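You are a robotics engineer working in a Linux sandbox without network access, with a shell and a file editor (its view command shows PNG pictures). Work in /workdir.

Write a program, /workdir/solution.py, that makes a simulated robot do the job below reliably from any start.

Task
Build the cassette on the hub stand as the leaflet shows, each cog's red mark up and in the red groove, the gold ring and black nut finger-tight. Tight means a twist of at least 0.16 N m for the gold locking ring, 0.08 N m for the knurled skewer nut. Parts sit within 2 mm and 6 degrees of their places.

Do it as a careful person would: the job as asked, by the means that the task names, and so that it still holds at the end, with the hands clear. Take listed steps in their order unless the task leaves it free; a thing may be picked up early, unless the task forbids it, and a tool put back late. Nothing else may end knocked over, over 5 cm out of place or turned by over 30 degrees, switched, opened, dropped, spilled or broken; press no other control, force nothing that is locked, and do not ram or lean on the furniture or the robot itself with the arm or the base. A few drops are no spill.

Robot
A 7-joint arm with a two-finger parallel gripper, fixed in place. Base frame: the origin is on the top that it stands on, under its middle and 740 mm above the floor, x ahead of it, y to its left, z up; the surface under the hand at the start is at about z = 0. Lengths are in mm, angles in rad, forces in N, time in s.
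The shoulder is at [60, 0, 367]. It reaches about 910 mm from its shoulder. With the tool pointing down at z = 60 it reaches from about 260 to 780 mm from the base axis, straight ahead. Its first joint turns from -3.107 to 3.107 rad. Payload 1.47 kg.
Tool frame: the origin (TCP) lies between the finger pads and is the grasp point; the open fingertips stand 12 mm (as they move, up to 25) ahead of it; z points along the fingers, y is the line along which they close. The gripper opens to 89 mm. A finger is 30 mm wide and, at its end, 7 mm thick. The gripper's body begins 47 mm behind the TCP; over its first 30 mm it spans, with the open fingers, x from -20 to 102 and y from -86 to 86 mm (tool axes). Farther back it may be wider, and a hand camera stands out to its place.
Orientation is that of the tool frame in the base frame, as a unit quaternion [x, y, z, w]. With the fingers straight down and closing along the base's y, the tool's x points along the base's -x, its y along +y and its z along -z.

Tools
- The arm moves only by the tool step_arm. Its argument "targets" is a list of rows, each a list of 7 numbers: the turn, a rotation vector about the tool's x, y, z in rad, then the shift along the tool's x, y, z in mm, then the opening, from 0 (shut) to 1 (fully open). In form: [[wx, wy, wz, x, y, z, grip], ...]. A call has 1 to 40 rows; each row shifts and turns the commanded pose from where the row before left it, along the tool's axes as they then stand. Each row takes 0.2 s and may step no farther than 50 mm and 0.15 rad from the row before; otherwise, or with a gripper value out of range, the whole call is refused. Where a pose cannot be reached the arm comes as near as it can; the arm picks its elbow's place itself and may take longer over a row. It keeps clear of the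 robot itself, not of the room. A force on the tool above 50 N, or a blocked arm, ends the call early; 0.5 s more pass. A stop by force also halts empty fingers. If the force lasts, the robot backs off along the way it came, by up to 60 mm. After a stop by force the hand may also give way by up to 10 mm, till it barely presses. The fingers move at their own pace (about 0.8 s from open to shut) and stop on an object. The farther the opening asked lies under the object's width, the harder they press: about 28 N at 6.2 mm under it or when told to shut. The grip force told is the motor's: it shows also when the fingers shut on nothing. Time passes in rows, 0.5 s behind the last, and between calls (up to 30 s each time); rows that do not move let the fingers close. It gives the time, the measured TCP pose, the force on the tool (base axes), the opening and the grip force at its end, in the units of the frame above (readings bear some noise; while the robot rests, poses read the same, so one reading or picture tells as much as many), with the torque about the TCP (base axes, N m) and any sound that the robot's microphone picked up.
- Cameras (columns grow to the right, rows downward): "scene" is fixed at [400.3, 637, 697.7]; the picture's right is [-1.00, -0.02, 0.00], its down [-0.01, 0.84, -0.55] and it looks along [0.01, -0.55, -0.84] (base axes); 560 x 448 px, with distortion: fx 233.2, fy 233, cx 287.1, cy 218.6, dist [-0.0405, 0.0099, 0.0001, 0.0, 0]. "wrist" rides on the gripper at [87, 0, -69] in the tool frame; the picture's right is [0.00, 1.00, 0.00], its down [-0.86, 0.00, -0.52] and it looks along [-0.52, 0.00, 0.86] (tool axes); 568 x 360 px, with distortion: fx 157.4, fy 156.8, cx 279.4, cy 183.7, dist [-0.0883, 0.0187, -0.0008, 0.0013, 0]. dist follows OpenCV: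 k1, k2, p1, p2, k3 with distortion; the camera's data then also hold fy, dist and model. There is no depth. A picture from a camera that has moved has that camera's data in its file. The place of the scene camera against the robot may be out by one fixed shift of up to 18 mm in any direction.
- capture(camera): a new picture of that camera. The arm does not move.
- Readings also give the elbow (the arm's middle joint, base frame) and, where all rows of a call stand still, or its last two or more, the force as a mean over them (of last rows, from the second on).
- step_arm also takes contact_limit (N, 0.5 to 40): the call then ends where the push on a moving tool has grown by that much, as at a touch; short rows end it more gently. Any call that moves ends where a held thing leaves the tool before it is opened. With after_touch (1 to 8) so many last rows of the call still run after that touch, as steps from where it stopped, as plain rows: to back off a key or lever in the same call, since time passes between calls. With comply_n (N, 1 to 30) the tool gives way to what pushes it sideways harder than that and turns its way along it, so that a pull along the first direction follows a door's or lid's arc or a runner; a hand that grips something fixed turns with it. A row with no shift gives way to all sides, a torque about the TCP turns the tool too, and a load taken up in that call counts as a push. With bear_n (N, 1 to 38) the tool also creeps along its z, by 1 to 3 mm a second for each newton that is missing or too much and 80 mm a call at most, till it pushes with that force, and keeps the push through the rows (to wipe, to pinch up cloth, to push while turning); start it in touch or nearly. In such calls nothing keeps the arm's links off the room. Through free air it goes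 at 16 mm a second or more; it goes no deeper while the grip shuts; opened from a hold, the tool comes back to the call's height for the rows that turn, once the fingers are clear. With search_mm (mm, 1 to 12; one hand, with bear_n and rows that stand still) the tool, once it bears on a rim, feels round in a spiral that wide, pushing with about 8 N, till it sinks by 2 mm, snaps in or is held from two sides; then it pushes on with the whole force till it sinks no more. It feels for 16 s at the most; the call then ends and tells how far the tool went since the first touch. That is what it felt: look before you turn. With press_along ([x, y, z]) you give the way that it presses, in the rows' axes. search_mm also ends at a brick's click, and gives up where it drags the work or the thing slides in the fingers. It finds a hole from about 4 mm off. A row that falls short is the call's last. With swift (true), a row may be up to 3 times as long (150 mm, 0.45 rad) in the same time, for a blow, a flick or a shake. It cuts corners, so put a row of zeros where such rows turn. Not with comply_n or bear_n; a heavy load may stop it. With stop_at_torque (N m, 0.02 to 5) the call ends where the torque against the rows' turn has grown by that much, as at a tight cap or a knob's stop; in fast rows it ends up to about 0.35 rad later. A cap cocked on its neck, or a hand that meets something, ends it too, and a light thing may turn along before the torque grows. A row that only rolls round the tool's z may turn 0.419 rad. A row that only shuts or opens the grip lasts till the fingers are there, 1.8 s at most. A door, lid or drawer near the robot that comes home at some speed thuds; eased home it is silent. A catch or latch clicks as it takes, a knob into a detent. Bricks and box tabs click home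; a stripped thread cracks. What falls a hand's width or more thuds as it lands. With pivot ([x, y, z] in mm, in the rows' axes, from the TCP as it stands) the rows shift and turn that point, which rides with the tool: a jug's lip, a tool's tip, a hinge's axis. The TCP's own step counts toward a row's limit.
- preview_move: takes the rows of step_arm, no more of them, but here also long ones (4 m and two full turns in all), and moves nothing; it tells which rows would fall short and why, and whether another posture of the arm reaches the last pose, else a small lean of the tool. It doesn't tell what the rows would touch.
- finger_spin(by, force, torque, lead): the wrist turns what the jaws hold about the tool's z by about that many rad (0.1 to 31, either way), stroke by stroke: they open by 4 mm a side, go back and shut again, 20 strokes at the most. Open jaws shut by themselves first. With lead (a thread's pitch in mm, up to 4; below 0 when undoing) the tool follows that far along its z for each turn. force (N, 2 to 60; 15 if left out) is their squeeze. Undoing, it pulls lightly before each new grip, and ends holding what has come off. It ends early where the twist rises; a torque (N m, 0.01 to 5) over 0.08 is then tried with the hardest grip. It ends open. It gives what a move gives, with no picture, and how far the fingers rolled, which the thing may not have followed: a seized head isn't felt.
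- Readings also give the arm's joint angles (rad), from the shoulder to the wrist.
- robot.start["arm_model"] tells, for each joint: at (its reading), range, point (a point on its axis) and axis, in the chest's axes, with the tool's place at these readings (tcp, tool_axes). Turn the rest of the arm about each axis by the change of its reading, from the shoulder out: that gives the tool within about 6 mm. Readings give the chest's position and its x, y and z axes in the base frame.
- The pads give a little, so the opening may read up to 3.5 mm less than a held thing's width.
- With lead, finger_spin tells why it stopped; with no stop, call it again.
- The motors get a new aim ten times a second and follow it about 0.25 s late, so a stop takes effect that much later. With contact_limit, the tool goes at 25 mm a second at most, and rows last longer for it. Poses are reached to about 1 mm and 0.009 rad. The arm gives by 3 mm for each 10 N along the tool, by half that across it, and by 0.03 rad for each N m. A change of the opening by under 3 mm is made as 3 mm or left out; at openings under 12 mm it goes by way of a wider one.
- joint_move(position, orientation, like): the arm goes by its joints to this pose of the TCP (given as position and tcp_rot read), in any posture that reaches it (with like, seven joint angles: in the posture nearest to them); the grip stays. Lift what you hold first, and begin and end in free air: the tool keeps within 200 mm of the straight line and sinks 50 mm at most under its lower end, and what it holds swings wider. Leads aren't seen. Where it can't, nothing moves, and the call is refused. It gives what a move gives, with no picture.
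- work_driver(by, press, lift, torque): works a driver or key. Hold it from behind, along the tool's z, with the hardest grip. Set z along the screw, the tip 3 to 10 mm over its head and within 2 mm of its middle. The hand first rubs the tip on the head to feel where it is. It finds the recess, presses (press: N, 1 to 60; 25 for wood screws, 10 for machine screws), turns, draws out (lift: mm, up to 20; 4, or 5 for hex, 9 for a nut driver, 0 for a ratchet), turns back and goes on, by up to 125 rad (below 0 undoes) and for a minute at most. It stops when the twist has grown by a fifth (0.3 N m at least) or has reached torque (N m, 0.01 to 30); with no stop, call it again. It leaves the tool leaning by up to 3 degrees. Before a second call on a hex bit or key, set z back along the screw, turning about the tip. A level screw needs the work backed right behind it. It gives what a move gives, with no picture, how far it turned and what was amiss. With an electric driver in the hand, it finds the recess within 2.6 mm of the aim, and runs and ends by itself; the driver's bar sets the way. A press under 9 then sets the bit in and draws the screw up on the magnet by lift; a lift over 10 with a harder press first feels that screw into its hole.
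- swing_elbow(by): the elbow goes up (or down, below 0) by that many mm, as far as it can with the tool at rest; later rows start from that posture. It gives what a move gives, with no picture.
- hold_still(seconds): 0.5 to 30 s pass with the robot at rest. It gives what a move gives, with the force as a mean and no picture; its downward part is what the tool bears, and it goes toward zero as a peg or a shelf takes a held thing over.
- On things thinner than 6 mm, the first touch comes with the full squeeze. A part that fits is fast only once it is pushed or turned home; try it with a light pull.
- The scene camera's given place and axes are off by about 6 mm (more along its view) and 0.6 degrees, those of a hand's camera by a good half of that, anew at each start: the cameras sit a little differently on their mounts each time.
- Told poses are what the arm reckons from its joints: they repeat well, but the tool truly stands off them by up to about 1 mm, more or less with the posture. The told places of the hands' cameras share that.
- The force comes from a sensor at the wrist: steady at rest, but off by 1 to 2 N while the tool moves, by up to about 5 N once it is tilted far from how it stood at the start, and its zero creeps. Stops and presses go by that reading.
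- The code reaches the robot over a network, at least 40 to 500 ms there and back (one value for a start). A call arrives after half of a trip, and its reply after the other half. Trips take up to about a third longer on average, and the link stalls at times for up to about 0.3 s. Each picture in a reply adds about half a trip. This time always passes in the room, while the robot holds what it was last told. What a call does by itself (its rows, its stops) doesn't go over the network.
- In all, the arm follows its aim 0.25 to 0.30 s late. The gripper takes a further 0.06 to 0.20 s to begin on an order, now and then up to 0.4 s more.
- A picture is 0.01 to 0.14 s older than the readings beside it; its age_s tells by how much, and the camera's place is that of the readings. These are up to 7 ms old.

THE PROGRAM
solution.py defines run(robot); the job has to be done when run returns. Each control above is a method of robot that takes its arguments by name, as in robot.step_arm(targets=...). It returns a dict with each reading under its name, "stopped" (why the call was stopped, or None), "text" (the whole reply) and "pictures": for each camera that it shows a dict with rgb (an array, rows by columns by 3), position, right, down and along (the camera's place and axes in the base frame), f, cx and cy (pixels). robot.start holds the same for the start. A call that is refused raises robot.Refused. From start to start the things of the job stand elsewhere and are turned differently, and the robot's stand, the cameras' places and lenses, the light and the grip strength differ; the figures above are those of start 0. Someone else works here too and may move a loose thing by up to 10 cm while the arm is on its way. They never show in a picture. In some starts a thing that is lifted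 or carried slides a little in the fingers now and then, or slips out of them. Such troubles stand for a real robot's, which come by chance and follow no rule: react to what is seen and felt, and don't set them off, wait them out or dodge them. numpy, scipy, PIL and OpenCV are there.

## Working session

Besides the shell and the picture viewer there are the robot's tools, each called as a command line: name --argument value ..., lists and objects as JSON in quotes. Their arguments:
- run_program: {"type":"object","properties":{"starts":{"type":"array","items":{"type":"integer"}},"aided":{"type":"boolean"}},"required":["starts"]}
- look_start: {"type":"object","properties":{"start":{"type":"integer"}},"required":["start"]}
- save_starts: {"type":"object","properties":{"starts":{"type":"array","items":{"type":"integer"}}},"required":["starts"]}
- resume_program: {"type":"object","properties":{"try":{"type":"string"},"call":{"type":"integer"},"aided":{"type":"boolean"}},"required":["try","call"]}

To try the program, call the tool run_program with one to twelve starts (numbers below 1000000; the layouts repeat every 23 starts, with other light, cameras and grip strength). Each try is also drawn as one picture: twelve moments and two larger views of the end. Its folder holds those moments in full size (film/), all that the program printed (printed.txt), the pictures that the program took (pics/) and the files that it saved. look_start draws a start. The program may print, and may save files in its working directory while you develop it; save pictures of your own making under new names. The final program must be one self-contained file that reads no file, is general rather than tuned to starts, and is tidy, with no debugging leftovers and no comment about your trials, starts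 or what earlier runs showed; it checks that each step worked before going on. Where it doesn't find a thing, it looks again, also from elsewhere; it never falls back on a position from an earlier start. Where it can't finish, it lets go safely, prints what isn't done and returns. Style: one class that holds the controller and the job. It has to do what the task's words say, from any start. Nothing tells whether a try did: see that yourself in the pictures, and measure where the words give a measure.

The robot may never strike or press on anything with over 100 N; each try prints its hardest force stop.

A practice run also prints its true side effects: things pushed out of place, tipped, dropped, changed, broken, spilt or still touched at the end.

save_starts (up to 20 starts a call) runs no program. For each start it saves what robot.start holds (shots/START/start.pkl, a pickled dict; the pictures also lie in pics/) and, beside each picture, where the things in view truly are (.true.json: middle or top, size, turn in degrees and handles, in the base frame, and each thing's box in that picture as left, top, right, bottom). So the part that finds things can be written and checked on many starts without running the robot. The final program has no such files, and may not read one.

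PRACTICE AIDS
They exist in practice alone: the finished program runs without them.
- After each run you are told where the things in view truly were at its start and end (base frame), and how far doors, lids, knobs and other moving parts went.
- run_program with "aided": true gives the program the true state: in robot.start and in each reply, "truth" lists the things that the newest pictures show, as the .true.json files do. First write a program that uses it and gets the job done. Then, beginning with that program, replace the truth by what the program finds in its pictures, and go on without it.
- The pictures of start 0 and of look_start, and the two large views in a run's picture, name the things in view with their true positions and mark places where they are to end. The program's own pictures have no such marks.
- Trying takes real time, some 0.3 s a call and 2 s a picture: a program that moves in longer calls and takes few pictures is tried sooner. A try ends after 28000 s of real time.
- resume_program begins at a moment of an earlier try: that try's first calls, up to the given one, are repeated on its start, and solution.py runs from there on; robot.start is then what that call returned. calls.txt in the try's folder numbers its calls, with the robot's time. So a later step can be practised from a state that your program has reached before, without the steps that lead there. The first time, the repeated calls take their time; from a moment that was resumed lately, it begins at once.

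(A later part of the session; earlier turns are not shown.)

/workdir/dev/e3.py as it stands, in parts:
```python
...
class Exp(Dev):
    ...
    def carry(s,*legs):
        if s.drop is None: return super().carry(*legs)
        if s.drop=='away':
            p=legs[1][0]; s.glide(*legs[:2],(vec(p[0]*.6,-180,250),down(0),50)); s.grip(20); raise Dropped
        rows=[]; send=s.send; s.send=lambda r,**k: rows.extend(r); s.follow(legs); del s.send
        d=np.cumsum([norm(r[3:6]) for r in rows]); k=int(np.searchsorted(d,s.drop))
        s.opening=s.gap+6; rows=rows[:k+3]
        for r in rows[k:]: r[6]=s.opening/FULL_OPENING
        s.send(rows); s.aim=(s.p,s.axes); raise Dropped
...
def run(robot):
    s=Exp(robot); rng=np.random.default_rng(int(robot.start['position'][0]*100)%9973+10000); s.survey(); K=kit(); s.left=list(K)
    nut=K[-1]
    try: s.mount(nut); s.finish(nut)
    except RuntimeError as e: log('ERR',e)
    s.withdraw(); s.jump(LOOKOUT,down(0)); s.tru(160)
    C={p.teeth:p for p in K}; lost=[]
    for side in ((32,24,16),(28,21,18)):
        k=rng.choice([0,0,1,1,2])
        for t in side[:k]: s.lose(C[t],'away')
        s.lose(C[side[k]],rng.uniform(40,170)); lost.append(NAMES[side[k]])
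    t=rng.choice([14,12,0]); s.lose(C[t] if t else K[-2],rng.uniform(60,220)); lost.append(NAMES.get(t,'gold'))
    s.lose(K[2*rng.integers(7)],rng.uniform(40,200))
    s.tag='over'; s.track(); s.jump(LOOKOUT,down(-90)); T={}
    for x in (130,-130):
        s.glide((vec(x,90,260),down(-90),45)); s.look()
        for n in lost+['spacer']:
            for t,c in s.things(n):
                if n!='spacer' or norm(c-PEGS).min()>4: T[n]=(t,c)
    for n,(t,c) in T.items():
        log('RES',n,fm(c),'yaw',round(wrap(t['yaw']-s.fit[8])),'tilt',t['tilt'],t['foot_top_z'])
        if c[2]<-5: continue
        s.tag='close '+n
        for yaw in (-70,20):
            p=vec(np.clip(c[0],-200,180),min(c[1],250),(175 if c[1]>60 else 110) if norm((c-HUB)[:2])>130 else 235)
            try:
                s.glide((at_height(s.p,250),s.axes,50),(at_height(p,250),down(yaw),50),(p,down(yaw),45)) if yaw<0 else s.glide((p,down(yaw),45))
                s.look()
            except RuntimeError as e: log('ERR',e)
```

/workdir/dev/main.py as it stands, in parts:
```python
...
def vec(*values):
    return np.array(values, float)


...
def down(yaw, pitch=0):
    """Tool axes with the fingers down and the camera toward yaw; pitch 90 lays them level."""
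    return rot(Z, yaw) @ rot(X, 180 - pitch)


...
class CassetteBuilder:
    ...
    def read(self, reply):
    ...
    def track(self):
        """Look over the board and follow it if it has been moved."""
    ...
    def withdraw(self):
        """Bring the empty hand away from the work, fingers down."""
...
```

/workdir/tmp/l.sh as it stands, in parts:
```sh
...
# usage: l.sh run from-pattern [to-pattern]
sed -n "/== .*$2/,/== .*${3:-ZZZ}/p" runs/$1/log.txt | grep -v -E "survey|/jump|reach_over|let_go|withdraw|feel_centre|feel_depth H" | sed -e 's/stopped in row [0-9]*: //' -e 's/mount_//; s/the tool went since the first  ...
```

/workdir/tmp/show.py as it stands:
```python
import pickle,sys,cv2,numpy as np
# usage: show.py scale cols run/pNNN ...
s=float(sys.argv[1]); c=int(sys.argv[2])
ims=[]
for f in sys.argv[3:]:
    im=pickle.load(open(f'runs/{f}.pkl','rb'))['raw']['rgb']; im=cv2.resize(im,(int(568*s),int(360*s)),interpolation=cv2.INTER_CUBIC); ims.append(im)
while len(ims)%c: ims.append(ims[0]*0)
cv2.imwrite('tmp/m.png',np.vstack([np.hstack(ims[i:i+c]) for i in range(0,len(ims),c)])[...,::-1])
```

```bash
cd /workdir && sed -n '12,40p;76,92p' runs/028_start37/log.txt | cut -c1-130; grep -E "stroke|screw" runs/028_start39/log.txt | sed -e 's/ e([^)]*)//; s/stopped in row [0-9]*: //' | cut -c1-100 | tail -8; ls runs/028_start39/p*.pkl | tail -10 | tr '\n' ' '
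```

```text
MOVE (0.00 0.00 0.00)
16 26s track/jump P(0.1 79.8 260.3) e(0.1 -0.2 0.3) F(-0.1 -0.0 0.3)  g 88.9 
17 28s find/jump P(0.1 79.8 259.7) e(0.1 -0.2 -0.3) F(-0.3 0.3 -0.1)  g 88.9 
18 29s find P(130.5 90.0 259.8) e(0.5 0.0 -0.2) F(-0.4 -0.2 0.1)  g 88.9 
20 31s find P(-130.1 89.9 259.8) e(-0.1 -0.1 -0.2) F(-0.2 0.1 0.1)  g 88.9 
22 35s find/jump P(-105.6 251.1 269.9)  F(-0.3 0.1 0.1)  g 88.9 
23 36s find P(-105.7 250.8 86.0) e(-0.1 -0.5 0.0) F(-0.4 0.2 0.3)  g 88.9 
FOUND (-96.8 261.5 22.0) 0.0 []
25 40s reach_over P(-100.6 255.0 63.3) e(-0.3 -0.4 -0.1) F(-0.2 0.3 0.1)  g 29.9 
26 42s take/feel P(-99.7 255.2 47.2)  F(-0.5 0.2 0.1)  g 29.9 STOP
PRINT Trouble with the skewer nut: the fingers met something beside it
27 43s mount/grip P(-100.5 254.7 46.9) e(-0.9 -0.6 -0.3) F(0.1 0.1 0.3)  g 29.9 
28 45s withdraw P(-101.2 255.5 239.9) e(-1.5 0.2 -0.1) F(-0.2 0.2 -0.2)  g 29.9 
29 47s track/jump P(0.5 79.4 259.4)  F(-0.5 0.4 0.1)  g 29.9 
30 48s track/grip P(-0.2 79.9 259.6) e(-0.2 -0.1 -0.4) F(-0.2 0.0 0.1)  g 88.9 
MOVE (0.04 -0.18 0.00)
32 51s track/jump P(0.2 80.2 259.9) e(0.2 0.2 -0.1) F(-0.3 0.1 0.0)  g 88.9 
33 54s find/jump P(-0.2 80.1 259.7) e(-0.2 0.1 -0.3) F(-0.3 0.1 0.2)  g 88.9 
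34 55s find P(129.5 89.7 260.0) e(-0.5 -0.3 0.0) F(-0.5 -0.1 -0.3)  g 88.9 
36 57s find P(-130.7 90.1 259.6) e(-0.7 0.1 -0.4) F(-0.4 0.0 0.2)  g 88.9 
38 60s find/jump P(-105.6 251.9 269.9)  F(-0.2 0.3 0.1)  g 88.9 
39 62s find P(-105.7 251.2 85.7) e(-0.1 -0.0 -0.3) F(-0.2 0.1 0.3)  g 88.9 
FOUND (-97.0 261.2 22.0) 0.0 []
41 66s reach_over P(-100.8 254.8 63.3) e(-0.3 -0.3 -0.1) F(-0.2 0.1 0.3)  g 29.9 
42 68s take/feel P(-100.1 254.4 47.4)  F(-0.1 0.1 -0.1)  g 29.9 STOP
PRINT Trouble with the skewer nut: the fingers met something beside it
43 68s mount/grip P(-100.3 254.5 47.3) e(-0.2 0.1 -0.1) F(0.3 0.2 -0.0)  g 29.9 
44 70s withdraw P(-101.4 254.7 240.5) e(-1.3 0.3 0.5) F(-0.1 0.1 0.2)  g 29.9 
45 72s track/jump P(0.2 79.3 259.9)  F(-0.2 0.3 0.2)  g 29.9 
84 139s screw P(-0.1 192.0 210.0) e(-0.1 0.1 1.0) F(-0.4 0.2 0.1) T0.00 q7 -0.3 g 27.4 
85 140s screw P(0.3 192.1 209.7) e(0.3 0.2 0.7) F(-0.1 0.2 0.3) T-0.01 q7 -1.8 g 27.4 
86 142s stroke/grip P(-0.0 192.0 209.5) e(-0.0 0.1 0.5) F(-0.7 0.1 0.3) T-0.01 q7 -1.8 g 19.1 
87 146s stroke P(0.0 192.1 209.0) e(0.0 0.2 0.7) F(-1.2 0.1 2.5) T0.01 q7 2.7 g 19.1 
88 150s screw P(0.1 192.3 208.1) e(0.1 0.4 -0.2) F(-0.6 0.2 0.3) T-0.01 q7 -2.7 g 29.2 
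89 152s stroke/grip P(0.2 192.1 208.2) e(0.2 0.2 -0.1) F(-0.7 0.0 0.4) T-0.01 q7 -2.7 g 19.1 
90 156s stroke P(0.0 192.1 207.4) e(0.0 0.2 0.0) F(-1.0 0.6 2.5) T0.00 q7 2.7 g 19.1 
91 160s screw P(-0.3 192.0 206.9) e(-0.3 0.1 -0.5) F(-0.7 0.4 0.3) T0.00 q7 -2.7 g 29.2 
92 162s stroke/grip P(-0.1 192.1 206.9) e(-0.1 0.2 -0.5) F(-0.4 0.1 0.2) T0.00 q7 -2.7 g 19.1 
93 166s stroke P(-0.0 192.0 206.2) e(-0.0 0.1 -0.3) F(-1.5 0.5 2.9) T0.01 q7 2.7 g 19.1 
94 170s screw P(-0.2 191.1 205.2) e(-0.2 -0.8 -1.3) F(-0.4 0.5 0.1) T-0.01 q7 -2.7 g 29.2 
95 171s screw P(-0.1 192.1 206.2) e(-0.3 -0.4 -1.3) F(-0.3 0.3 0.0) T0.00 q7 -2.7 g 29.2 
96 172s stroke/grip P(-0.1 192.1 206.2) e(-0.3 -0.4 -1.3) F(-0.4 0.2 0.1) T-0.01 q7 -2.7 g 19.1 
97 177s stroke P(0.2 192.2 205.4) e(0.1 -0.3 -1.2) F(-0.2 0.2 0.2) T0.00 q7 2.6 g 19.1 
98 181s screw P(0.3 192.3 204.9) e(0.2 -0.2 -1.7) F(-0.2 0.3 0.5) T-0.02 q7 -2.7 g 29.2 
99 182s screw P(0.3 192.1 205.8) e(0.4 -0.1 -1.4) F(-0.3 0.4 0.4) T-0.01 q7 -2.6 g 29.2 
100 184s stroke/grip P(0.2 192.1 205.8) e(0.3 -0.1 -1.4) F(-0.4 0.3 0.6) T0.00 q7 -2.7 g 19.1 
67 174s stroke P(-0.2 192.5 203.5) F(0.7 0.4 -0.4) T0.12 q7 -2.2 g 19.2 
68 176s stroke P(-0.1 192.6 203.5) F(0.5 0.3 -0.5) T0.11 q7 -2.1 g 19.2 
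69 177s stroke P(-0.4 192.8 203.2) F(0.6 0.7 -0.4) T0.15 q7 -2.0 g 19.2 
70 180s screw P(-0.1 192.5 203.0) F(0.2 0.6 -0.3) T0.00 q7 -2.8 g 29.2 
71 181s screw P(-0.2 191.9 204.1) F(0.2 0.6 -0.4) T0.01 q7 -2.8 g 29.2 
72 183s stroke/grip P(-0.2 192.3 204.1) F(0.2 0.9 -0.2) T0.02 q7 -2.8 g 19.2 
73 184s stroke P(-0.1 192.3 204.0)  F(0.8 0.7 -0.3) T-0.09 q7 -2.8 g 19.2 STOP the torque grew by th
74 186s stroke P(-0.2 192.3 204.0) F(0.3 0.3 -0.3) T0.16 q7 -2.6 g 19.2 
runs/028_start39/p112.pkl runs/028_start39/p114.pkl runs/028_start39/p116.pkl runs/028_start39/p118.pkl runs/028_start39/p120.pkl runs/028_start39/p122.pkl runs/028_start39/p124.pkl runs/028_start39/p126.pkl runs/028_start39/p128.pkl runs/028_start39/p130.pkl 
```

```bash
cd /workdir && python3 tmp/show.py 1.3 2 028_start39/p112 028_start39/p114 028_start39/p116 028_start39/p118 028_start39/p120 028_start39/p122; python3 - <<'E'
s=open('/workdir/dev/e3.py').read()
a=s.index("    nut=K[-1]"); b=s.index("    C={")
s=s[:a]+"    s.withdraw(); s.track()\n"+s[b:]
s=s.replace("(vec(p[0]*.6,-180,250),down(0),50)","(vec(p[0]*.8,80,250),down(0),50),(vec(-150,-150,200),down(0),50)")
open('/workdir/dev/e3.py','w').write(s)
E
cat dev/main.py dev/wrap.py dev/e3.py > solution.py; python3 tmp/fake.py | head -3
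```

```text
== the 32-tooth cog 120.84184499144705
== the 28-tooth cog 47.06390930075627
== the gold ring 78.68968483899705
```

View /workdir/tmp/m.png

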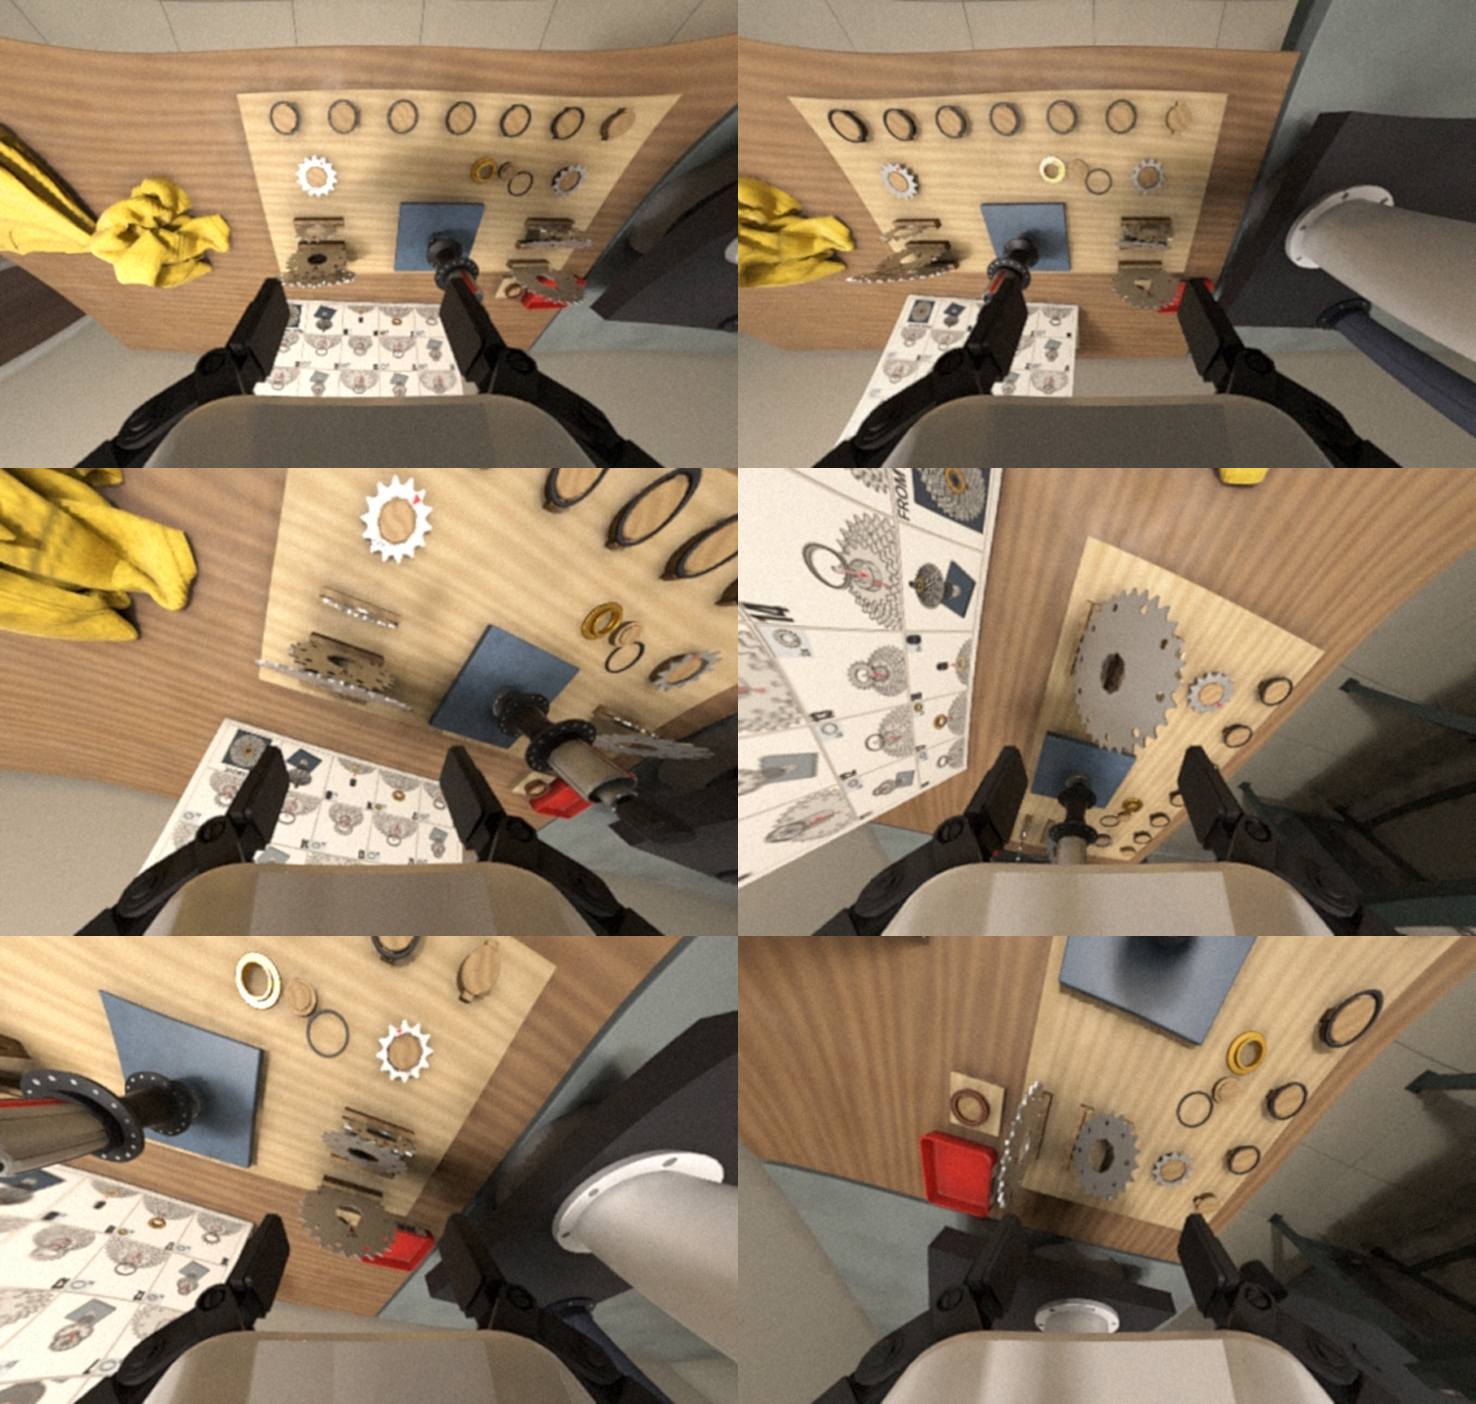

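run_program --starts '[1,2,3,4,5,6,7,8,10,35,36,40]' --aided true

```text
start 1: the program ran to its end; ended at 123 s after 67 calls; force stops 0; side effects: cog on the floor; picture: runs/029_start1/film.png
truly, at the start (base frame, mm): cog spacer middle [314.0, -224.0, 24.0], turned -1.0 degrees; thirty two tooth cog middle [759.0, 18.0, 78.0], turned 179.0 degrees; cog spacer middle [392.0, -226.0, 24.0], turned -1.0 degrees; twenty eight tooth cog middle [349.0, 27.0, 70.0], turned 179.0 degrees; cog spacer middle [470.0, -228.0, 24.0], turned -1.0 degrees; twenty four tooth cog middle [758.0, -29.0, 62.0], turned 179.0 degrees; cog spacer middle [548.0, -230.0, 24.0], turned -1.0 degrees; twenty one tooth cog middle [348.0, -20.0, 56.0], turned 179.0 degrees; cog spacer middle [626.0, -231.0, 24.0], turned -1.0 degrees; eighteen tooth cog middle [347.0, -67.0, 50.0], turned 179.0 degrees; cog spacer middle [704.0, -233.0, 24.0], turned -1.0 degrees; sixteen tooth cog middle [757.0, -76.0, 46.0], turned 179.0 degrees; cog spacer middle [782.0, -235.0, 24.0], turned -1.0 degrees; fourteen tooth cog middle [750.0, -154.0, 21.0], turned -26.0 degrees; twelve tooth cog middle [350.0, -145.0, 22.0], turned 39.0 degrees; gold locking ring middle [455.0, -157.0, 25.0], turned -1.0 degrees
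truly, at the end (base frame, mm): cog spacer middle [314.0, -224.0, 24.0], turned -1.0 degrees; thirty two tooth cog middle [735.0, -23.0, 77.0], turned 177.0 degrees; cog spacer middle [392.0, -226.0, 24.0], turned -1.0 degrees; twenty eight tooth cog middle [392.0, -375.0, -681.0], turned 179.0 degrees; cog spacer middle [470.0, -228.0, 24.0], turned -1.0 degrees; twenty four tooth cog middle [758.0, -31.0, 62.0], turned 179.0 degrees; cog spacer middle [548.0, -230.0, 24.0], turned -1.0 degrees; twenty one tooth cog middle [350.0, -4.0, 67.0], turned -179.0 degrees; cog spacer middle [587.0, -128.0, 20.0], turned -1.0 degrees; eighteen tooth cog middle [347.0, -67.0, 50.0], turned 179.0 degrees; cog spacer middle [704.0, -233.0, 24.0], turned -1.0 degrees; sixteen tooth cog middle [757.0, -76.0, 46.0], turned 179.0 degrees; cog spacer middle [782.0, -235.0, 24.0], turned -1.0 degrees; fourteen tooth cog middle [750.0, -154.0, 21.0], turned -26.0 degrees; twelve tooth cog middle [350.0, -145.0, 22.0], turned 39.0 degrees; gold locking ring middle [480.0, -126.0, 17.0], turned -2.0 degrees

start 2: the program ran to its end; ended at 124 s after 57 calls; force stops 0; side effects: cog on the floor; cog on the floor; picture: runs/029_start2/film.png
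truly, at the start (base frame, mm): cog spacer middle [296.0, -106.0, 24.0], turned -4.0 degrees; thirty two tooth cog middle [752.0, 115.0, 78.0], turned 176.0 degrees; cog spacer middle [374.0, -111.0, 24.0], turned -4.0 degrees; twenty eight tooth cog middle [343.0, 144.0, 70.0], turned 176.0 degrees; cog spacer middle [452.0, -116.0, 24.0], turned -4.0 degrees; twenty four tooth cog middle [748.0, 68.0, 62.0], turned 176.0 degrees; cog spacer middle [529.0, -122.0, 24.0], turned -4.0 degrees; twenty one tooth cog middle [339.0, 97.0, 56.0], turned 176.0 degrees; cog spacer middle [607.0, -127.0, 24.0], turned -4.0 degrees; eighteen tooth cog middle [336.0, 50.0, 50.0], turned 176.0 degrees; cog spacer middle [685.0, -133.0, 24.0], turned -4.0 degrees; sixteen tooth cog middle [745.0, 21.0, 46.0], turned 176.0 degrees; cog spacer middle [763.0, -138.0, 24.0], turned -4.0 degrees; fourteen tooth cog middle [735.0, -56.0, 21.0], turned -29.0 degrees; twelve tooth cog middle [336.0, -28.0, 22.0], turned 36.0 degrees; gold locking ring middle [440.0, -45.0, 25.0], turned -4.0 degrees
truly, at the end (base frame, mm):

start 3: the program ran to its end; ended at 134 s after 70 calls; force stops 0; side effects: cog on the floor; picture: runs/029_start3/film.png
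truly, at the start (base frame, mm): cog spacer middle [341.0, -125.0, 24.0], turned 3.0 degrees; thirty two tooth cog middle [767.0, 150.0, 78.0], turned -177.0 degrees; cog spacer middle [419.0, -121.0, 24.0], turned 3.0 degrees; twenty eight tooth cog middle [357.0, 128.0, 70.0], turned -177.0 degrees; cog spacer middle [497.0, -117.0, 24.0], turned 3.0 degrees; twenty four tooth cog middle [769.0, 103.0, 62.0], turned -177.0 degrees; cog spacer middle [575.0, -113.0, 24.0], turned 3.0 degrees; twenty one tooth cog middle [360.0, 81.0, 56.0], turned -177.0 degrees; cog spacer middle [653.0, -108.0, 24.0], turned 3.0 degrees; eighteen tooth cog middle [362.0, 34.0, 50.0], turned -177.0 degrees; cog spacer middle [731.0, -104.0, 24.0], turned 3.0 degrees; sixteen tooth cog middle [772.0, 56.0, 46.0], turned -177.0 degrees; cog spacer middle [809.0, -100.0, 24.0], turned 3.0 degrees; fourteen tooth cog middle [771.0, -22.0, 21.0], turned -22.0 degrees; twelve tooth cog middle [371.0, -43.0, 22.0], turned 43.0 degrees; gold locking ring middle [476.0, -47.0, 25.0], turned 3.0 degrees
truly, at the end (base frame, mm): cog spacer middle [341.0, -125.0, 24.0], turned 3.0 degrees; thirty two tooth cog middle [425.0, -199.0, -739.0], turned 170.0 degrees; cog spacer middle [419.0, -121.0, 24.0], turned 3.0 degrees; twenty eight tooth cog middle [357.0, 128.0, 70.0], turned -177.0 degrees; cog spacer middle [497.0, -117.0, 24.0], turned 3.0 degrees; twenty four tooth cog middle [774.0, 70.0, 65.0], turned 179.0 degrees; cog spacer middle [575.0, -113.0, 24.0], turned 3.0 degrees; twenty one tooth cog middle [359.0, 55.0, 62.0], turned 180.0 degrees; cog spacer middle [653.0, -108.0, 24.0], turned 3.0 degrees; eighteen tooth cog middle [362.0, 34.0, 50.0], turned -177.0 degrees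; cog spacer middle [731.0, -104.0, 24.0], turned 3.0 degrees; sixteen tooth cog middle [772.0, 55.0, 46.0], turned -177.0 degrees; cog spacer middle [807.0, -101.0, 24.0], turned 0.0 degrees; fourteen tooth cog middle [771.0, -22.0, 21.0], turned -22.0 degrees; twelve tooth cog middle [371.0, -42.0, 22.0], turned 42.0 degrees; gold locking ring middle [476.0, -48.0, 25.0], turned 3.0 degrees

start 4: the program ran to its end; ended at 136 s after 68 calls; force stops 0; side effects: cog on the floor; picture: runs/029_start4/film.png
truly, at the start (base frame, mm): cog spacer middle [266.0, 85.0, 24.0], turned 2.0 degrees; thirty two tooth cog middle [698.0, 349.0, 78.0], turned -178.0 degrees; cog spacer middle [344.0, 87.0, 24.0], turned 2.0 degrees; twenty eight tooth cog middle [289.0, 338.0, 70.0], turned -178.0 degrees; cog spacer middle [422.0, 89.0, 24.0], turned 2.0 degrees; twenty four tooth cog middle [700.0, 302.0, 62.0], turned -178.0 degrees; cog spacer middle [500.0, 91.0, 24.0], turned 2.0 degrees; twenty one tooth cog middle [290.0, 291.0, 56.0], turned -178.0 degrees; cog spacer middle [578.0, 94.0, 24.0], turned 2.0 degrees; eighteen tooth cog middle [291.0, 244.0, 50.0], turned -178.0 degrees; cog spacer middle [656.0, 96.0, 24.0], turned 2.0 degrees; sixteen tooth cog middle [701.0, 255.0, 46.0], turned -178.0 degrees; cog spacer middle [734.0, 98.0, 24.0], turned 2.0 degrees; fourteen tooth cog middle [698.0, 177.0, 21.0], turned -23.0 degrees; twelve tooth cog middle [298.0, 166.0, 22.0], turned 42.0 degrees; gold locking ring middle [403.0, 159.0, 25.0], turned 2.0 degrees
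truly, at the end (base frame, mm): cog spacer middle [266.0, 85.0, 24.0], turned 2.0 degrees; thirty two tooth cog middle [697.0, 406.0, 60.0], turned -175.0 degrees; cog spacer middle [344.0, 87.0, 24.0], turned 2.0 degrees; cog spacer middle [422.0, 89.0, 24.0], turned 2.0 degrees; twenty four tooth cog middle [700.0, 302.0, 62.0], turned -178.0 degrees; cog spacer middle [497.0, 102.0, 21.0], turned -2.0 degrees; twenty one tooth cog middle [287.0, 352.0, 27.0], turned -172.0 degrees; cog spacer middle [578.0, 93.0, 24.0], turned 2.0 degrees; eighteen tooth cog middle [291.0, 244.0, 50.0], turned -178.0 degrees; cog spacer middle [656.0, 96.0, 24.0], turned 2.0 degrees; sixteen tooth cog middle [701.0, 255.0, 46.0], turned -178.0 degrees; cog spacer middle [734.0, 98.0, 24.0], turned 2.0 degrees; fourteen tooth cog middle [699.0, 194.0, 20.0], turned -26.0 degrees; twelve tooth cog middle [298.0, 166.0, 22.0], turned 42.0 degrees; gold locking ring middle [403.0, 159.0, 25.0], turned 2.0 degrees; knurled skewer nut middle [476.0, 163.0, 22.0], turned 87.0 degrees

start 5: the program ran to its end; ended at 143 s after 67 calls; force stops 0; side effects: cog on the floor; picture: runs/029_start5/film.png
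truly, at the start (base frame, mm): cog spacer middle [291.0, -200.0, 24.0], turned 4.0 degrees; thirty two tooth cog middle [712.0, 81.0, 78.0], turned -176.0 degrees; cog spacer middle [369.0, -194.0, 24.0], turned 4.0 degrees; twenty eight tooth cog middle [303.0, 53.0, 70.0], turned -176.0 degrees; cog spacer middle [446.0, -189.0, 24.0], turned 4.0 degrees; twenty four tooth cog middle [715.0, 35.0, 62.0], turned -176.0 degrees; cog spacer middle [524.0, -184.0, 24.0], turned 4.0 degrees; twenty one tooth cog middle [306.0, 6.0, 56.0], turned -176.0 degrees; cog spacer middle [602.0, -178.0, 24.0], turned 4.0 degrees; eighteen tooth cog middle [309.0, -40.0, 50.0], turned -176.0 degrees; cog spacer middle [680.0, -173.0, 24.0], turned 4.0 degrees; sixteen tooth cog middle [718.0, -12.0, 46.0], turned -176.0 degrees; cog spacer middle [758.0, -168.0, 24.0], turned 4.0 degrees; fourteen tooth cog middle [718.0, -90.0, 21.0], turned -21.0 degrees; twelve tooth cog middle [319.0, -118.0, 22.0], turned 44.0 degrees; gold locking ring middle [425.0, -120.0, 25.0], turned 4.0 degrees
truly, at the end (base frame, mm): cog spacer middle [325.0, -167.0, 14.0], turned 3.0 degrees; thirty two tooth cog middle [712.0, 49.0, 84.0], turned -179.0 degrees; cog spacer middle [369.0, -194.0, 24.0], turned 4.0 degrees; twenty eight tooth cog middle [380.0, -255.0, -739.0], turned -177.0 degrees; cog spacer middle [446.0, -189.0, 24.0], turned 4.0 degrees; twenty four tooth cog middle [715.0, 33.0, 62.0], turned -176.0 degrees; cog spacer middle [524.0, -184.0, 24.0], turned 4.0 degrees; twenty one tooth cog middle [302.0, 56.0, 29.0], turned -173.0 degrees; cog spacer middle [602.0, -178.0, 24.0], turned 4.0 degrees; eighteen tooth cog middle [309.0, -40.0, 50.0], turned -176.0 degrees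; cog spacer middle [680.0, -173.0, 24.0], turned 4.0 degrees; sixteen tooth cog middle [718.0, -12.0, 46.0], turned -176.0 degrees; cog spacer middle [758.0, -168.0, 24.0], turned 4.0 degrees; fourteen tooth cog middle [709.0, -70.0, 20.0], turned -26.0 degrees; twelve tooth cog middle [319.0, -118.0, 22.0], turned 44.0 degrees; gold locking ring middle [425.0, -120.0, 25.0], turned 4.0 degrees

start 6: the program ran to its end; ended at 154 s after 69 calls; force stops 0; side effects: cog on the floor; picture: runs/029_start6/film.png
truly, at the start (base frame, mm): cog spacer middle [299.0, -97.0, 24.0], turned -5.0 degrees; thirty two tooth cog middle [758.0, 117.0, 78.0], turned 175.0 degrees; cog spacer middle [377.0, -104.0, 24.0], turned -5.0 degrees; twenty eight tooth cog middle [349.0, 151.0, 70.0], turned 175.0 degrees; cog spacer middle [455.0, -110.0, 24.0], turned -5.0 degrees; twenty four tooth cog middle [754.0, 70.0, 62.0], turned 175.0 degrees; cog spacer middle [532.0, -117.0, 24.0], turned -5.0 degrees; twenty one tooth cog middle [345.0, 105.0, 56.0], turned 175.0 degrees; cog spacer middle [610.0, -123.0, 24.0], turned -5.0 degrees; eighteen tooth cog middle [341.0, 58.0, 50.0], turned 175.0 degrees; cog spacer middle [688.0, -130.0, 24.0], turned -5.0 degrees; sixteen tooth cog middle [750.0, 24.0, 46.0], turned 175.0 degrees; cog spacer middle [766.0, -136.0, 24.0], turned -5.0 degrees; fourteen tooth cog middle [738.0, -53.0, 21.0], turned -30.0 degrees; twelve tooth cog middle [340.0, -20.0, 22.0], turned 35.0 degrees; gold locking ring middle [444.0, -39.0, 25.0], turned -5.0 degrees
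truly, at the end (base frame, mm): cog spacer middle [299.0, -97.0, 24.0], turned -5.0 degrees; thirty two tooth cog middle [744.0, 86.0, 85.0], turned 171.0 degrees; cog spacer middle [472.0, -10.0, 14.0], turned -9.0 degrees; cog spacer middle [455.0, -110.0, 24.0], turned -5.0 degrees; twenty four tooth cog middle [753.0, 69.0, 62.0], turned 175.0 degrees; cog spacer middle [532.0, -117.0, 24.0], turned -5.0 degrees; twenty one tooth cog middle [341.0, 78.0, 62.0], turned 173.0 degrees; cog spacer middle [610.0, -123.0, 24.0], turned -5.0 degrees; eighteen tooth cog middle [341.0, 57.0, 50.0], turned 175.0 degrees; cog spacer middle [688.0, -130.0, 24.0], turned -5.0 degrees; sixteen tooth cog middle [750.0, 24.0, 46.0], turned 175.0 degrees; cog spacer middle [766.0, -136.0, 24.0], turned -5.0 degrees; fourteen tooth cog middle [724.0, -46.0, 21.0], turned -35.0 degrees; twelve tooth cog middle [340.0, -20.0, 22.0], turned 35.0 degrees; gold locking ring middle [444.0, -39.0, 25.0], turned -5.0 degrees; knurled skewer nut middle [621.0, -178.0, 10.0], turned -88.0 degrees

start 7: the program ran to its end; ended at 170 s after 73 calls; force stops 0; side effects: cog on the floor; cog on the floor; picture: runs/029_start7/film.png
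truly, at the start (base frame, mm): cog spacer middle [334.0, 140.0, 24.0], turned 50.0 degrees; thirty two tooth cog middle [426.0, 637.0, 78.0], turned -130.0 degrees; cog spacer middle [385.0, 199.0, 24.0], turned 50.0 degrees; twenty eight tooth cog middle [161.0, 324.0, 70.0], turned -130.0 degrees; cog spacer middle [435.0, 259.0, 24.0], turned 50.0 degrees; twenty four tooth cog middle [461.0, 607.0, 62.0], turned -130.0 degrees; cog spacer middle [485.0, 318.0, 24.0], turned 50.0 degrees; twenty one tooth cog middle [197.0, 294.0, 56.0], turned -130.0 degrees; cog spacer middle [536.0, 378.0, 24.0], turned 50.0 degrees; eighteen tooth cog middle [232.0, 264.0, 50.0], turned -130.0 degrees; cog spacer middle [586.0, 437.0, 24.0], turned 50.0 degrees; sixteen tooth cog middle [497.0, 577.0, 46.0], turned -130.0 degrees; cog spacer middle [636.0, 497.0, 24.0], turned 50.0 degrees; fourteen tooth cog middle [553.0, 523.0, 21.0], turned 25.0 degrees; twelve tooth cog middle [295.0, 217.0, 22.0], turned 90.0 degrees; gold locking ring middle [371.0, 291.0, 25.0], turned 50.0 degrees
truly, at the end (base frame, mm): cog spacer middle [334.0, 140.0, 24.0], turned 50.0 degrees; cog spacer middle [373.0, 255.0, 14.0], turned 49.0 degrees; cog spacer middle [435.0, 259.0, 24.0], turned 50.0 degrees; twenty four tooth cog middle [461.0, 607.0, 62.0], turned -130.0 degrees; cog spacer middle [485.0, 318.0, 24.0], turned 50.0 degrees; twenty one tooth cog middle [165.0, 323.0, 29.0], turned -127.0 degrees; cog spacer middle [536.0, 378.0, 24.0], turned 50.0 degrees; eighteen tooth cog middle [232.0, 264.0, 50.0], turned -130.0 degrees; cog spacer middle [586.0, 437.0, 24.0], turned 50.0 degrees; sixteen tooth cog middle [497.0, 577.0, 46.0], turned -130.0 degrees; cog spacer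 middle [636.0, 497.0, 24.0], turned 50.0 degrees; fourteen tooth cog middle [553.0, 523.0, 21.0], turned 25.0 degrees; twelve tooth cog middle [295.0, 217.0, 22.0], turned 90.0 degrees; gold locking ring middle [365.0, 325.0, 17.0], turned 55.0 degrees; knurled skewer nut middle [453.0, 532.0, 22.0], turned -35.0 degrees; cassette board middle [392.0, 397.0, 14.0], turned 50.0 degrees

start 8: the program ran to its end; ended at 124 s after 58 calls; force stops 0; side effects: cog on the floor; cog on the floor; picture: runs/029_start8/film.png
truly, at the start (base frame, mm): cog spacer middle [324.0, -241.0, 24.0], turned -4.0 degrees; thirty two tooth cog middle [779.0, -20.0, 78.0], turned 176.0 degrees; cog spacer middle [402.0, -247.0, 24.0], turned -4.0 degrees; twenty eight tooth cog middle [370.0, 8.0, 70.0], turned 176.0 degrees; cog spacer middle [479.0, -252.0, 24.0], turned -4.0 degrees; twenty four tooth cog middle [776.0, -67.0, 62.0], turned 176.0 degrees; cog spacer middle [557.0, -257.0, 24.0], turned -4.0 degrees; twenty one tooth cog middle [367.0, -39.0, 56.0], turned 176.0 degrees; cog spacer middle [635.0, -263.0, 24.0], turned -4.0 degrees; eighteen tooth cog middle [364.0, -86.0, 50.0], turned 176.0 degrees; cog spacer middle [713.0, -268.0, 24.0], turned -4.0 degrees; sixteen tooth cog middle [773.0, -114.0, 46.0], turned 176.0 degrees; cog spacer middle [791.0, -273.0, 24.0], turned -4.0 degrees; fourteen tooth cog middle [762.0, -191.0, 21.0], turned -29.0 degrees; twelve tooth cog middle [363.0, -164.0, 22.0], turned 36.0 degrees; gold locking ring middle [467.0, -181.0, 25.0], turned -4.0 degrees
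truly, at the end (base frame, mm):

start 10: the program ran to its end; ended at 99 s after 51 calls; force stops 0; side effects: cog on the floor; picture: runs/029_start10/film.png
truly, at the start (base frame, mm): cog spacer middle [328.0, -63.0, 24.0], turned 3.0 degrees; thirty two tooth cog middle [753.0, 213.0, 78.0], turned -177.0 degrees; cog spacer middle [406.0, -59.0, 24.0], turned 3.0 degrees; twenty eight tooth cog middle [343.0, 190.0, 70.0], turned -177.0 degrees; cog spacer middle [484.0, -54.0, 24.0], turned 3.0 degrees; twenty four tooth cog middle [755.0, 166.0, 62.0], turned -177.0 degrees; cog spacer middle [562.0, -50.0, 24.0], turned 3.0 degrees; twenty one tooth cog middle [346.0, 143.0, 56.0], turned -177.0 degrees; cog spacer middle [640.0, -46.0, 24.0], turned 3.0 degrees; eighteen tooth cog middle [348.0, 96.0, 50.0], turned -177.0 degrees; cog spacer middle [717.0, -41.0, 24.0], turned 3.0 degrees; sixteen tooth cog middle [758.0, 119.0, 46.0], turned -177.0 degrees; cog spacer middle [795.0, -37.0, 24.0], turned 3.0 degrees; fourteen tooth cog middle [757.0, 41.0, 21.0], turned -22.0 degrees; twelve tooth cog middle [358.0, 19.0, 22.0], turned 43.0 degrees; gold locking ring middle [463.0, 15.0, 25.0], turned 3.0 degrees
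truly, at the end (base frame, mm):

start 35: the program ran to its end; ended at 135 s after 62 calls; force stops 0; side effects: none; picture: runs/029_start35/film.png
truly, at the start (base frame, mm): cog spacer middle [324.0, -63.0, 24.0], turned 0.0 degrees; thirty two tooth cog middle [762.0, 190.0, 78.0], turned -180.0 degrees; cog spacer middle [402.0, -63.0, 24.0], turned 0.0 degrees; twenty eight tooth cog middle [352.0, 188.0, 70.0], turned -180.0 degrees; cog spacer middle [480.0, -63.0, 24.0], turned 0.0 degrees; twenty four tooth cog middle [762.0, 143.0, 62.0], turned -180.0 degrees; cog spacer middle [558.0, -62.0, 24.0], turned 0.0 degrees; twenty one tooth cog middle [352.0, 141.0, 56.0], turned -180.0 degrees; cog spacer middle [636.0, -62.0, 24.0], turned 0.0 degrees; eighteen tooth cog middle [352.0, 94.0, 50.0], turned -180.0 degrees; cog spacer middle [714.0, -62.0, 24.0], turned 0.0 degrees; sixteen tooth cog middle [762.0, 96.0, 46.0], turned -180.0 degrees; cog spacer middle [792.0, -61.0, 24.0], turned 0.0 degrees; fourteen tooth cog middle [757.0, 18.0, 21.0], turned -25.0 degrees; twelve tooth cog middle [357.0, 17.0, 22.0], turned 40.0 degrees; gold locking ring middle [462.0, 7.0, 25.0], turned 0.0 degrees
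truly, at the end (base frame, mm): cog spacer middle [324.0, -64.0, 24.0], turned 0.0 degrees; thirty two tooth cog middle [762.0, 190.0, 78.0], turned -180.0 degrees; cog spacer middle [402.0, -63.0, 24.0], turned 0.0 degrees; twenty eight tooth cog middle [341.0, 264.0, 28.0], turned -166.0 degrees; cog spacer middle [480.0, -63.0, 24.0], turned 0.0 degrees; twenty four tooth cog middle [762.0, 143.0, 62.0], turned -180.0 degrees; cog spacer middle [558.0, -63.0, 24.0], turned 0.0 degrees; twenty one tooth cog middle [352.0, 141.0, 56.0], turned -180.0 degrees; cog spacer middle [636.0, -62.0, 24.0], turned 0.0 degrees; eighteen tooth cog middle [352.0, 94.0, 50.0], turned -180.0 degrees; cog spacer middle [714.0, -62.0, 24.0], turned 0.0 degrees; sixteen tooth cog middle [762.0, 96.0, 46.0], turned -180.0 degrees; cog spacer middle [727.0, -13.0, 19.0], turned -2.0 degrees; fourteen tooth cog middle [757.0, 18.0, 21.0], turned -25.0 degrees; twelve tooth cog middle [357.0, 16.0, 22.0], turned 36.0 degrees; gold locking ring middle [462.0, 7.0, 25.0], turned 0.0 degrees

start 36: the program ran to its end; ended at 157 s after 79 calls; force stops 0; side effects: cog on the floor; cog on the floor; cog on the floor; picture: runs/029_start36/film.png
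truly, at the start (base frame, mm): cog spacer middle [295.0, -125.0, 24.0], turned -6.0 degrees; thirty two tooth cog middle [757.0, 82.0, 78.0], turned 174.0 degrees; cog spacer middle [373.0, -133.0, 24.0], turned -6.0 degrees; twenty eight tooth cog middle [349.0, 123.0, 70.0], turned 174.0 degrees; cog spacer middle [450.0, -141.0, 24.0], turned -6.0 degrees; twenty four tooth cog middle [752.0, 35.0, 62.0], turned 174.0 degrees; cog spacer middle [528.0, -148.0, 24.0], turned -6.0 degrees; twenty one tooth cog middle [344.0, 76.0, 56.0], turned 174.0 degrees; cog spacer middle [606.0, -156.0, 24.0], turned -6.0 degrees; eighteen tooth cog middle [340.0, 29.0, 50.0], turned 174.0 degrees; cog spacer middle [683.0, -164.0, 24.0], turned -6.0 degrees; sixteen tooth cog middle [748.0, -12.0, 46.0], turned 174.0 degrees; cog spacer middle [761.0, -171.0, 24.0], turned -6.0 degrees; fourteen tooth cog middle [735.0, -88.0, 21.0], turned -31.0 degrees; twelve tooth cog middle [337.0, -49.0, 22.0], turned 34.0 degrees; gold locking ring middle [440.0, -69.0, 25.0], turned -6.0 degrees
truly, at the end (base frame, mm): cog spacer middle [295.0, -124.0, 24.0], turned -6.0 degrees; cog spacer middle [438.0, -68.0, 14.0], turned -6.0 degrees; cog spacer middle [450.0, -140.0, 24.0], turned -6.0 degrees; twenty four tooth cog middle [759.0, 90.0, 29.0], turned -179.0 degrees; cog spacer middle [528.0, -148.0, 24.0], turned -6.0 degrees; cog spacer middle [605.0, -156.0, 24.0], turned -6.0 degrees; eighteen tooth cog middle [339.0, 74.0, 29.0], turned -177.0 degrees; cog spacer middle [683.0, -163.0, 24.0], turned -6.0 degrees; sixteen tooth cog middle [747.0, -11.0, 46.0], turned 174.0 degrees; cog spacer middle [760.0, -171.0, 24.0], turned -6.0 degrees; fourteen tooth cog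 middle [735.0, -88.0, 21.0], turned -31.0 degrees; twelve tooth cog middle [337.0, -48.0, 22.0], turned 34.0 degrees; gold locking ring middle [470.0, -35.0, 21.0], turned -4.0 degrees; knurled skewer nut middle [654.0, 63.0, 22.0], turned 88.0 degrees; cassette board middle [540.0, -26.0, 14.0], turned -6.0 degrees; hub stand middle [547.0, 43.0, 101.0], turned -6.0 degrees

start 40: the program ran to its end; ended at 131 s after 57 calls; force stops 0; side effects: cog on the floor; cog on the floor; picture: runs/029_start40/film.png
truly, at the start (base frame, mm): cog spacer middle [353.0, -11.0, 24.0], turned 39.0 degrees; thirty two tooth cog middle [534.0, 462.0, 78.0], turned -141.0 degrees; cog spacer middle [413.0, 38.0, 24.0], turned 39.0 degrees; twenty eight tooth cog middle [216.0, 202.0, 70.0], turned -141.0 degrees; cog spacer middle [474.0, 88.0, 24.0], turned 39.0 degrees; twenty four tooth cog middle [563.0, 425.0, 62.0], turned -141.0 degrees; cog spacer middle [534.0, 137.0, 24.0], turned 39.0 degrees; twenty one tooth cog middle [246.0, 166.0, 56.0], turned -141.0 degrees; eighteen tooth cog middle [275.0, 129.0, 50.0], turned -141.0 degrees; sixteen tooth cog middle [593.0, 389.0, 46.0], turned -141.0 degrees; fourteen tooth cog middle [638.0, 325.0, 21.0], turned 14.0 degrees; twelve tooth cog middle [328.0, 72.0, 22.0], turned 79.0 degrees; gold locking ring middle [416.0, 131.0, 25.0], turned 39.0 degrees; knurled skewer nut middle [483.0, 362.0, 22.0], turned 3.0 degrees; cassette leaflet middle [286.0, 562.0, 133.0], turned 30.0 degrees; hub stand middle [413.0, 286.0, 101.0], turned 39.0 degrees
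truly, at the end (base frame, mm):
```

```bash
cd /workdir; for r in runs/029_*; do echo $r $(grep -E '==' $r/log.txt | grep -v away | sed -e 's/== //; s/the //; s/-tooth cog/T/; s/\..*//' | tr '\n' ','); grep -E 'PRINT|ERR|RES' $r/log.txt | cut -c1-80; grep MOVE $r/log.txt | tail -n +2; done
```

```text
runs/029_start1 32T 156,21T 91,gold ring 85,spacer 5 144,
RES thirty two (181.9 211.3 77.0) yaw 178 tilt 101 [6.0, 148.0]
RES twenty one (-203.5 221.2 67.0) yaw -178 tilt 68 [23.0, 112.0]
RES gold (-70.6 102.3 17.0) yaw -1 tilt 0 [12.0, 22.0]
RES spacer (36.4 102.9 20.0) yaw 0 tilt 20 [12.0, 29.0]
MOVE (-0.03 -0.00 -0.00)
runs/029_start10 24T 117,28T 141,14T 153,spacer 4 99,
MOVE (-0.51 0.13 0.00)
runs/029_start2 24T 54,21T 114,gold ring 113,spacer 1 79,
MOVE (-0.20 0.11 0.01)
runs/029_start3 24T 76,21T 134,12T 195,spacer 7 58,
ERR stopped in row 6: the held thing left the tool; the commanded pose is now th
RES twenty four (208.8 173.0 65.0) yaw 176 tilt 132 [23.0, 106.0]
RES twenty one (-206.5 178.8 62.0) yaw 177 tilt 128 [24.0, 100.0]
RES twelve (-199.3 81.3 22.0) yaw 39 tilt 0 [20.0, 25.0]
MOVE (0.22 0.06 -0.03)
runs/029_start35 32T 87,28T 57,12T 121,spacer 7 124,
RES thirty two (206.0 250.8 78.0) yaw 180 tilt 90 [5.0, 152.0]
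RES twenty eight (-214.5 327.5 28.0) yaw -166 tilt 1 [26.0, 30.0]
RES twelve (-200.1 79.4 22.0) yaw 36 tilt 0 [20.0, 25.0]
RES spacer (169.8 48.0 19.0) yaw -2 tilt 16 [10.0, 29.0]
MOVE (0.37 0.00 0.07)
runs/029_start36 24T 121,18T 76,gold ring 93,spacer 2 135,
RES twenty four (206.2 259.8 29.0) yaw -173 tilt 0 [28.0, 30.0]
RES eighteen (-210.1 201.6 29.0) yaw -171 tilt 0 [28.0, 30.0]
RES gold (-68.8 106.3 21.0) yaw 2 tilt 16 [10.0, 31.0]
RES spacer (-97.3 70.2 14.0) yaw 0 tilt 0 [12.0, 15.0]
MOVE (-0.30 0.49 -0.09)
runs/029_start4 32T 63,21T 46,14T 201,spacer 4 62,
RES thirty two (204.9 309.2 60.0) yaw -177 tilt 29 [24.0, 96.0]
RES twenty one (-206.4 266.4 27.0) yaw -174 tilt 18 [10.0, 43.0]
RES fourteen (201.1 97.3 20.0) yaw -28 tilt 14 [9.0, 32.0]
RES spacer (-3.3 10.8 21.0) yaw -4 tilt 23 [9.0, 34.0]
MOVE (0.12 -0.09 -0.02)
runs/029_start40 24T 49,21T 89,12T 158,spacer 7 137,
MOVE (-0.11 0.06 0.01)
runs/029_start5 32T 46,21T 62,14T 217,spacer 1 80,
RES thirty two (203.0 219.8 84.0) yaw 177 tilt 120 [21.0, 147.0]
RES twenty one (-205.5 255.0 29.0) yaw -177 tilt 0 [28.0, 30.0]
RES fourteen (191.9 101.3 20.0) yaw -30 tilt 14 [9.0, 31.0]
RES spacer (-197.9 30.9 14.0) yaw -1 tilt 0 [12.0, 15.0]
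MOVE (-0.11 -0.07 0.02)
runs/029_start6 32T 126,21T 143,14T 172,spacer 2 186,
RES thirty two (194.4 218.5 85.0) yaw 176 tilt 120 [18.0, 151.0]
RES twenty one (-206.6 177.7 62.0) yaw 178 tilt 128 [24.0, 101.0]
RES fourteen (185.3 85.3 21.0) yaw -30 tilt 15 [11.0, 31.0]
RES spacer (-68.8 100.7 14.0) yaw -4 tilt 0 [12.0, 15.0]
MOVE (-0.01 0.26 -0.06)
runs/029_start7 24T 50,21T 64,gold ring 88,spacer 2 58,
RES twenty four (204.5 204.9 62.0) yaw -180 tilt 90 [9.0, 115.0]
RES twenty one (-203.5 247.7 29.0) yaw -177 tilt 0 [28.0, 30.0]
RES gold (-72.9 96.2 17.0) yaw 5 tilt 0 [12.0, 22.0]
RES spacer (-121.2 44.9 14.0) yaw -1 tilt 0 [12.0, 15.0]
MOVE (-0.49 0.24 -0.01)
runs/029_start8 24T 67,21T 129,12T 121,spacer 4 59,
MOVE (0.01 -0.24 -0.01)
```

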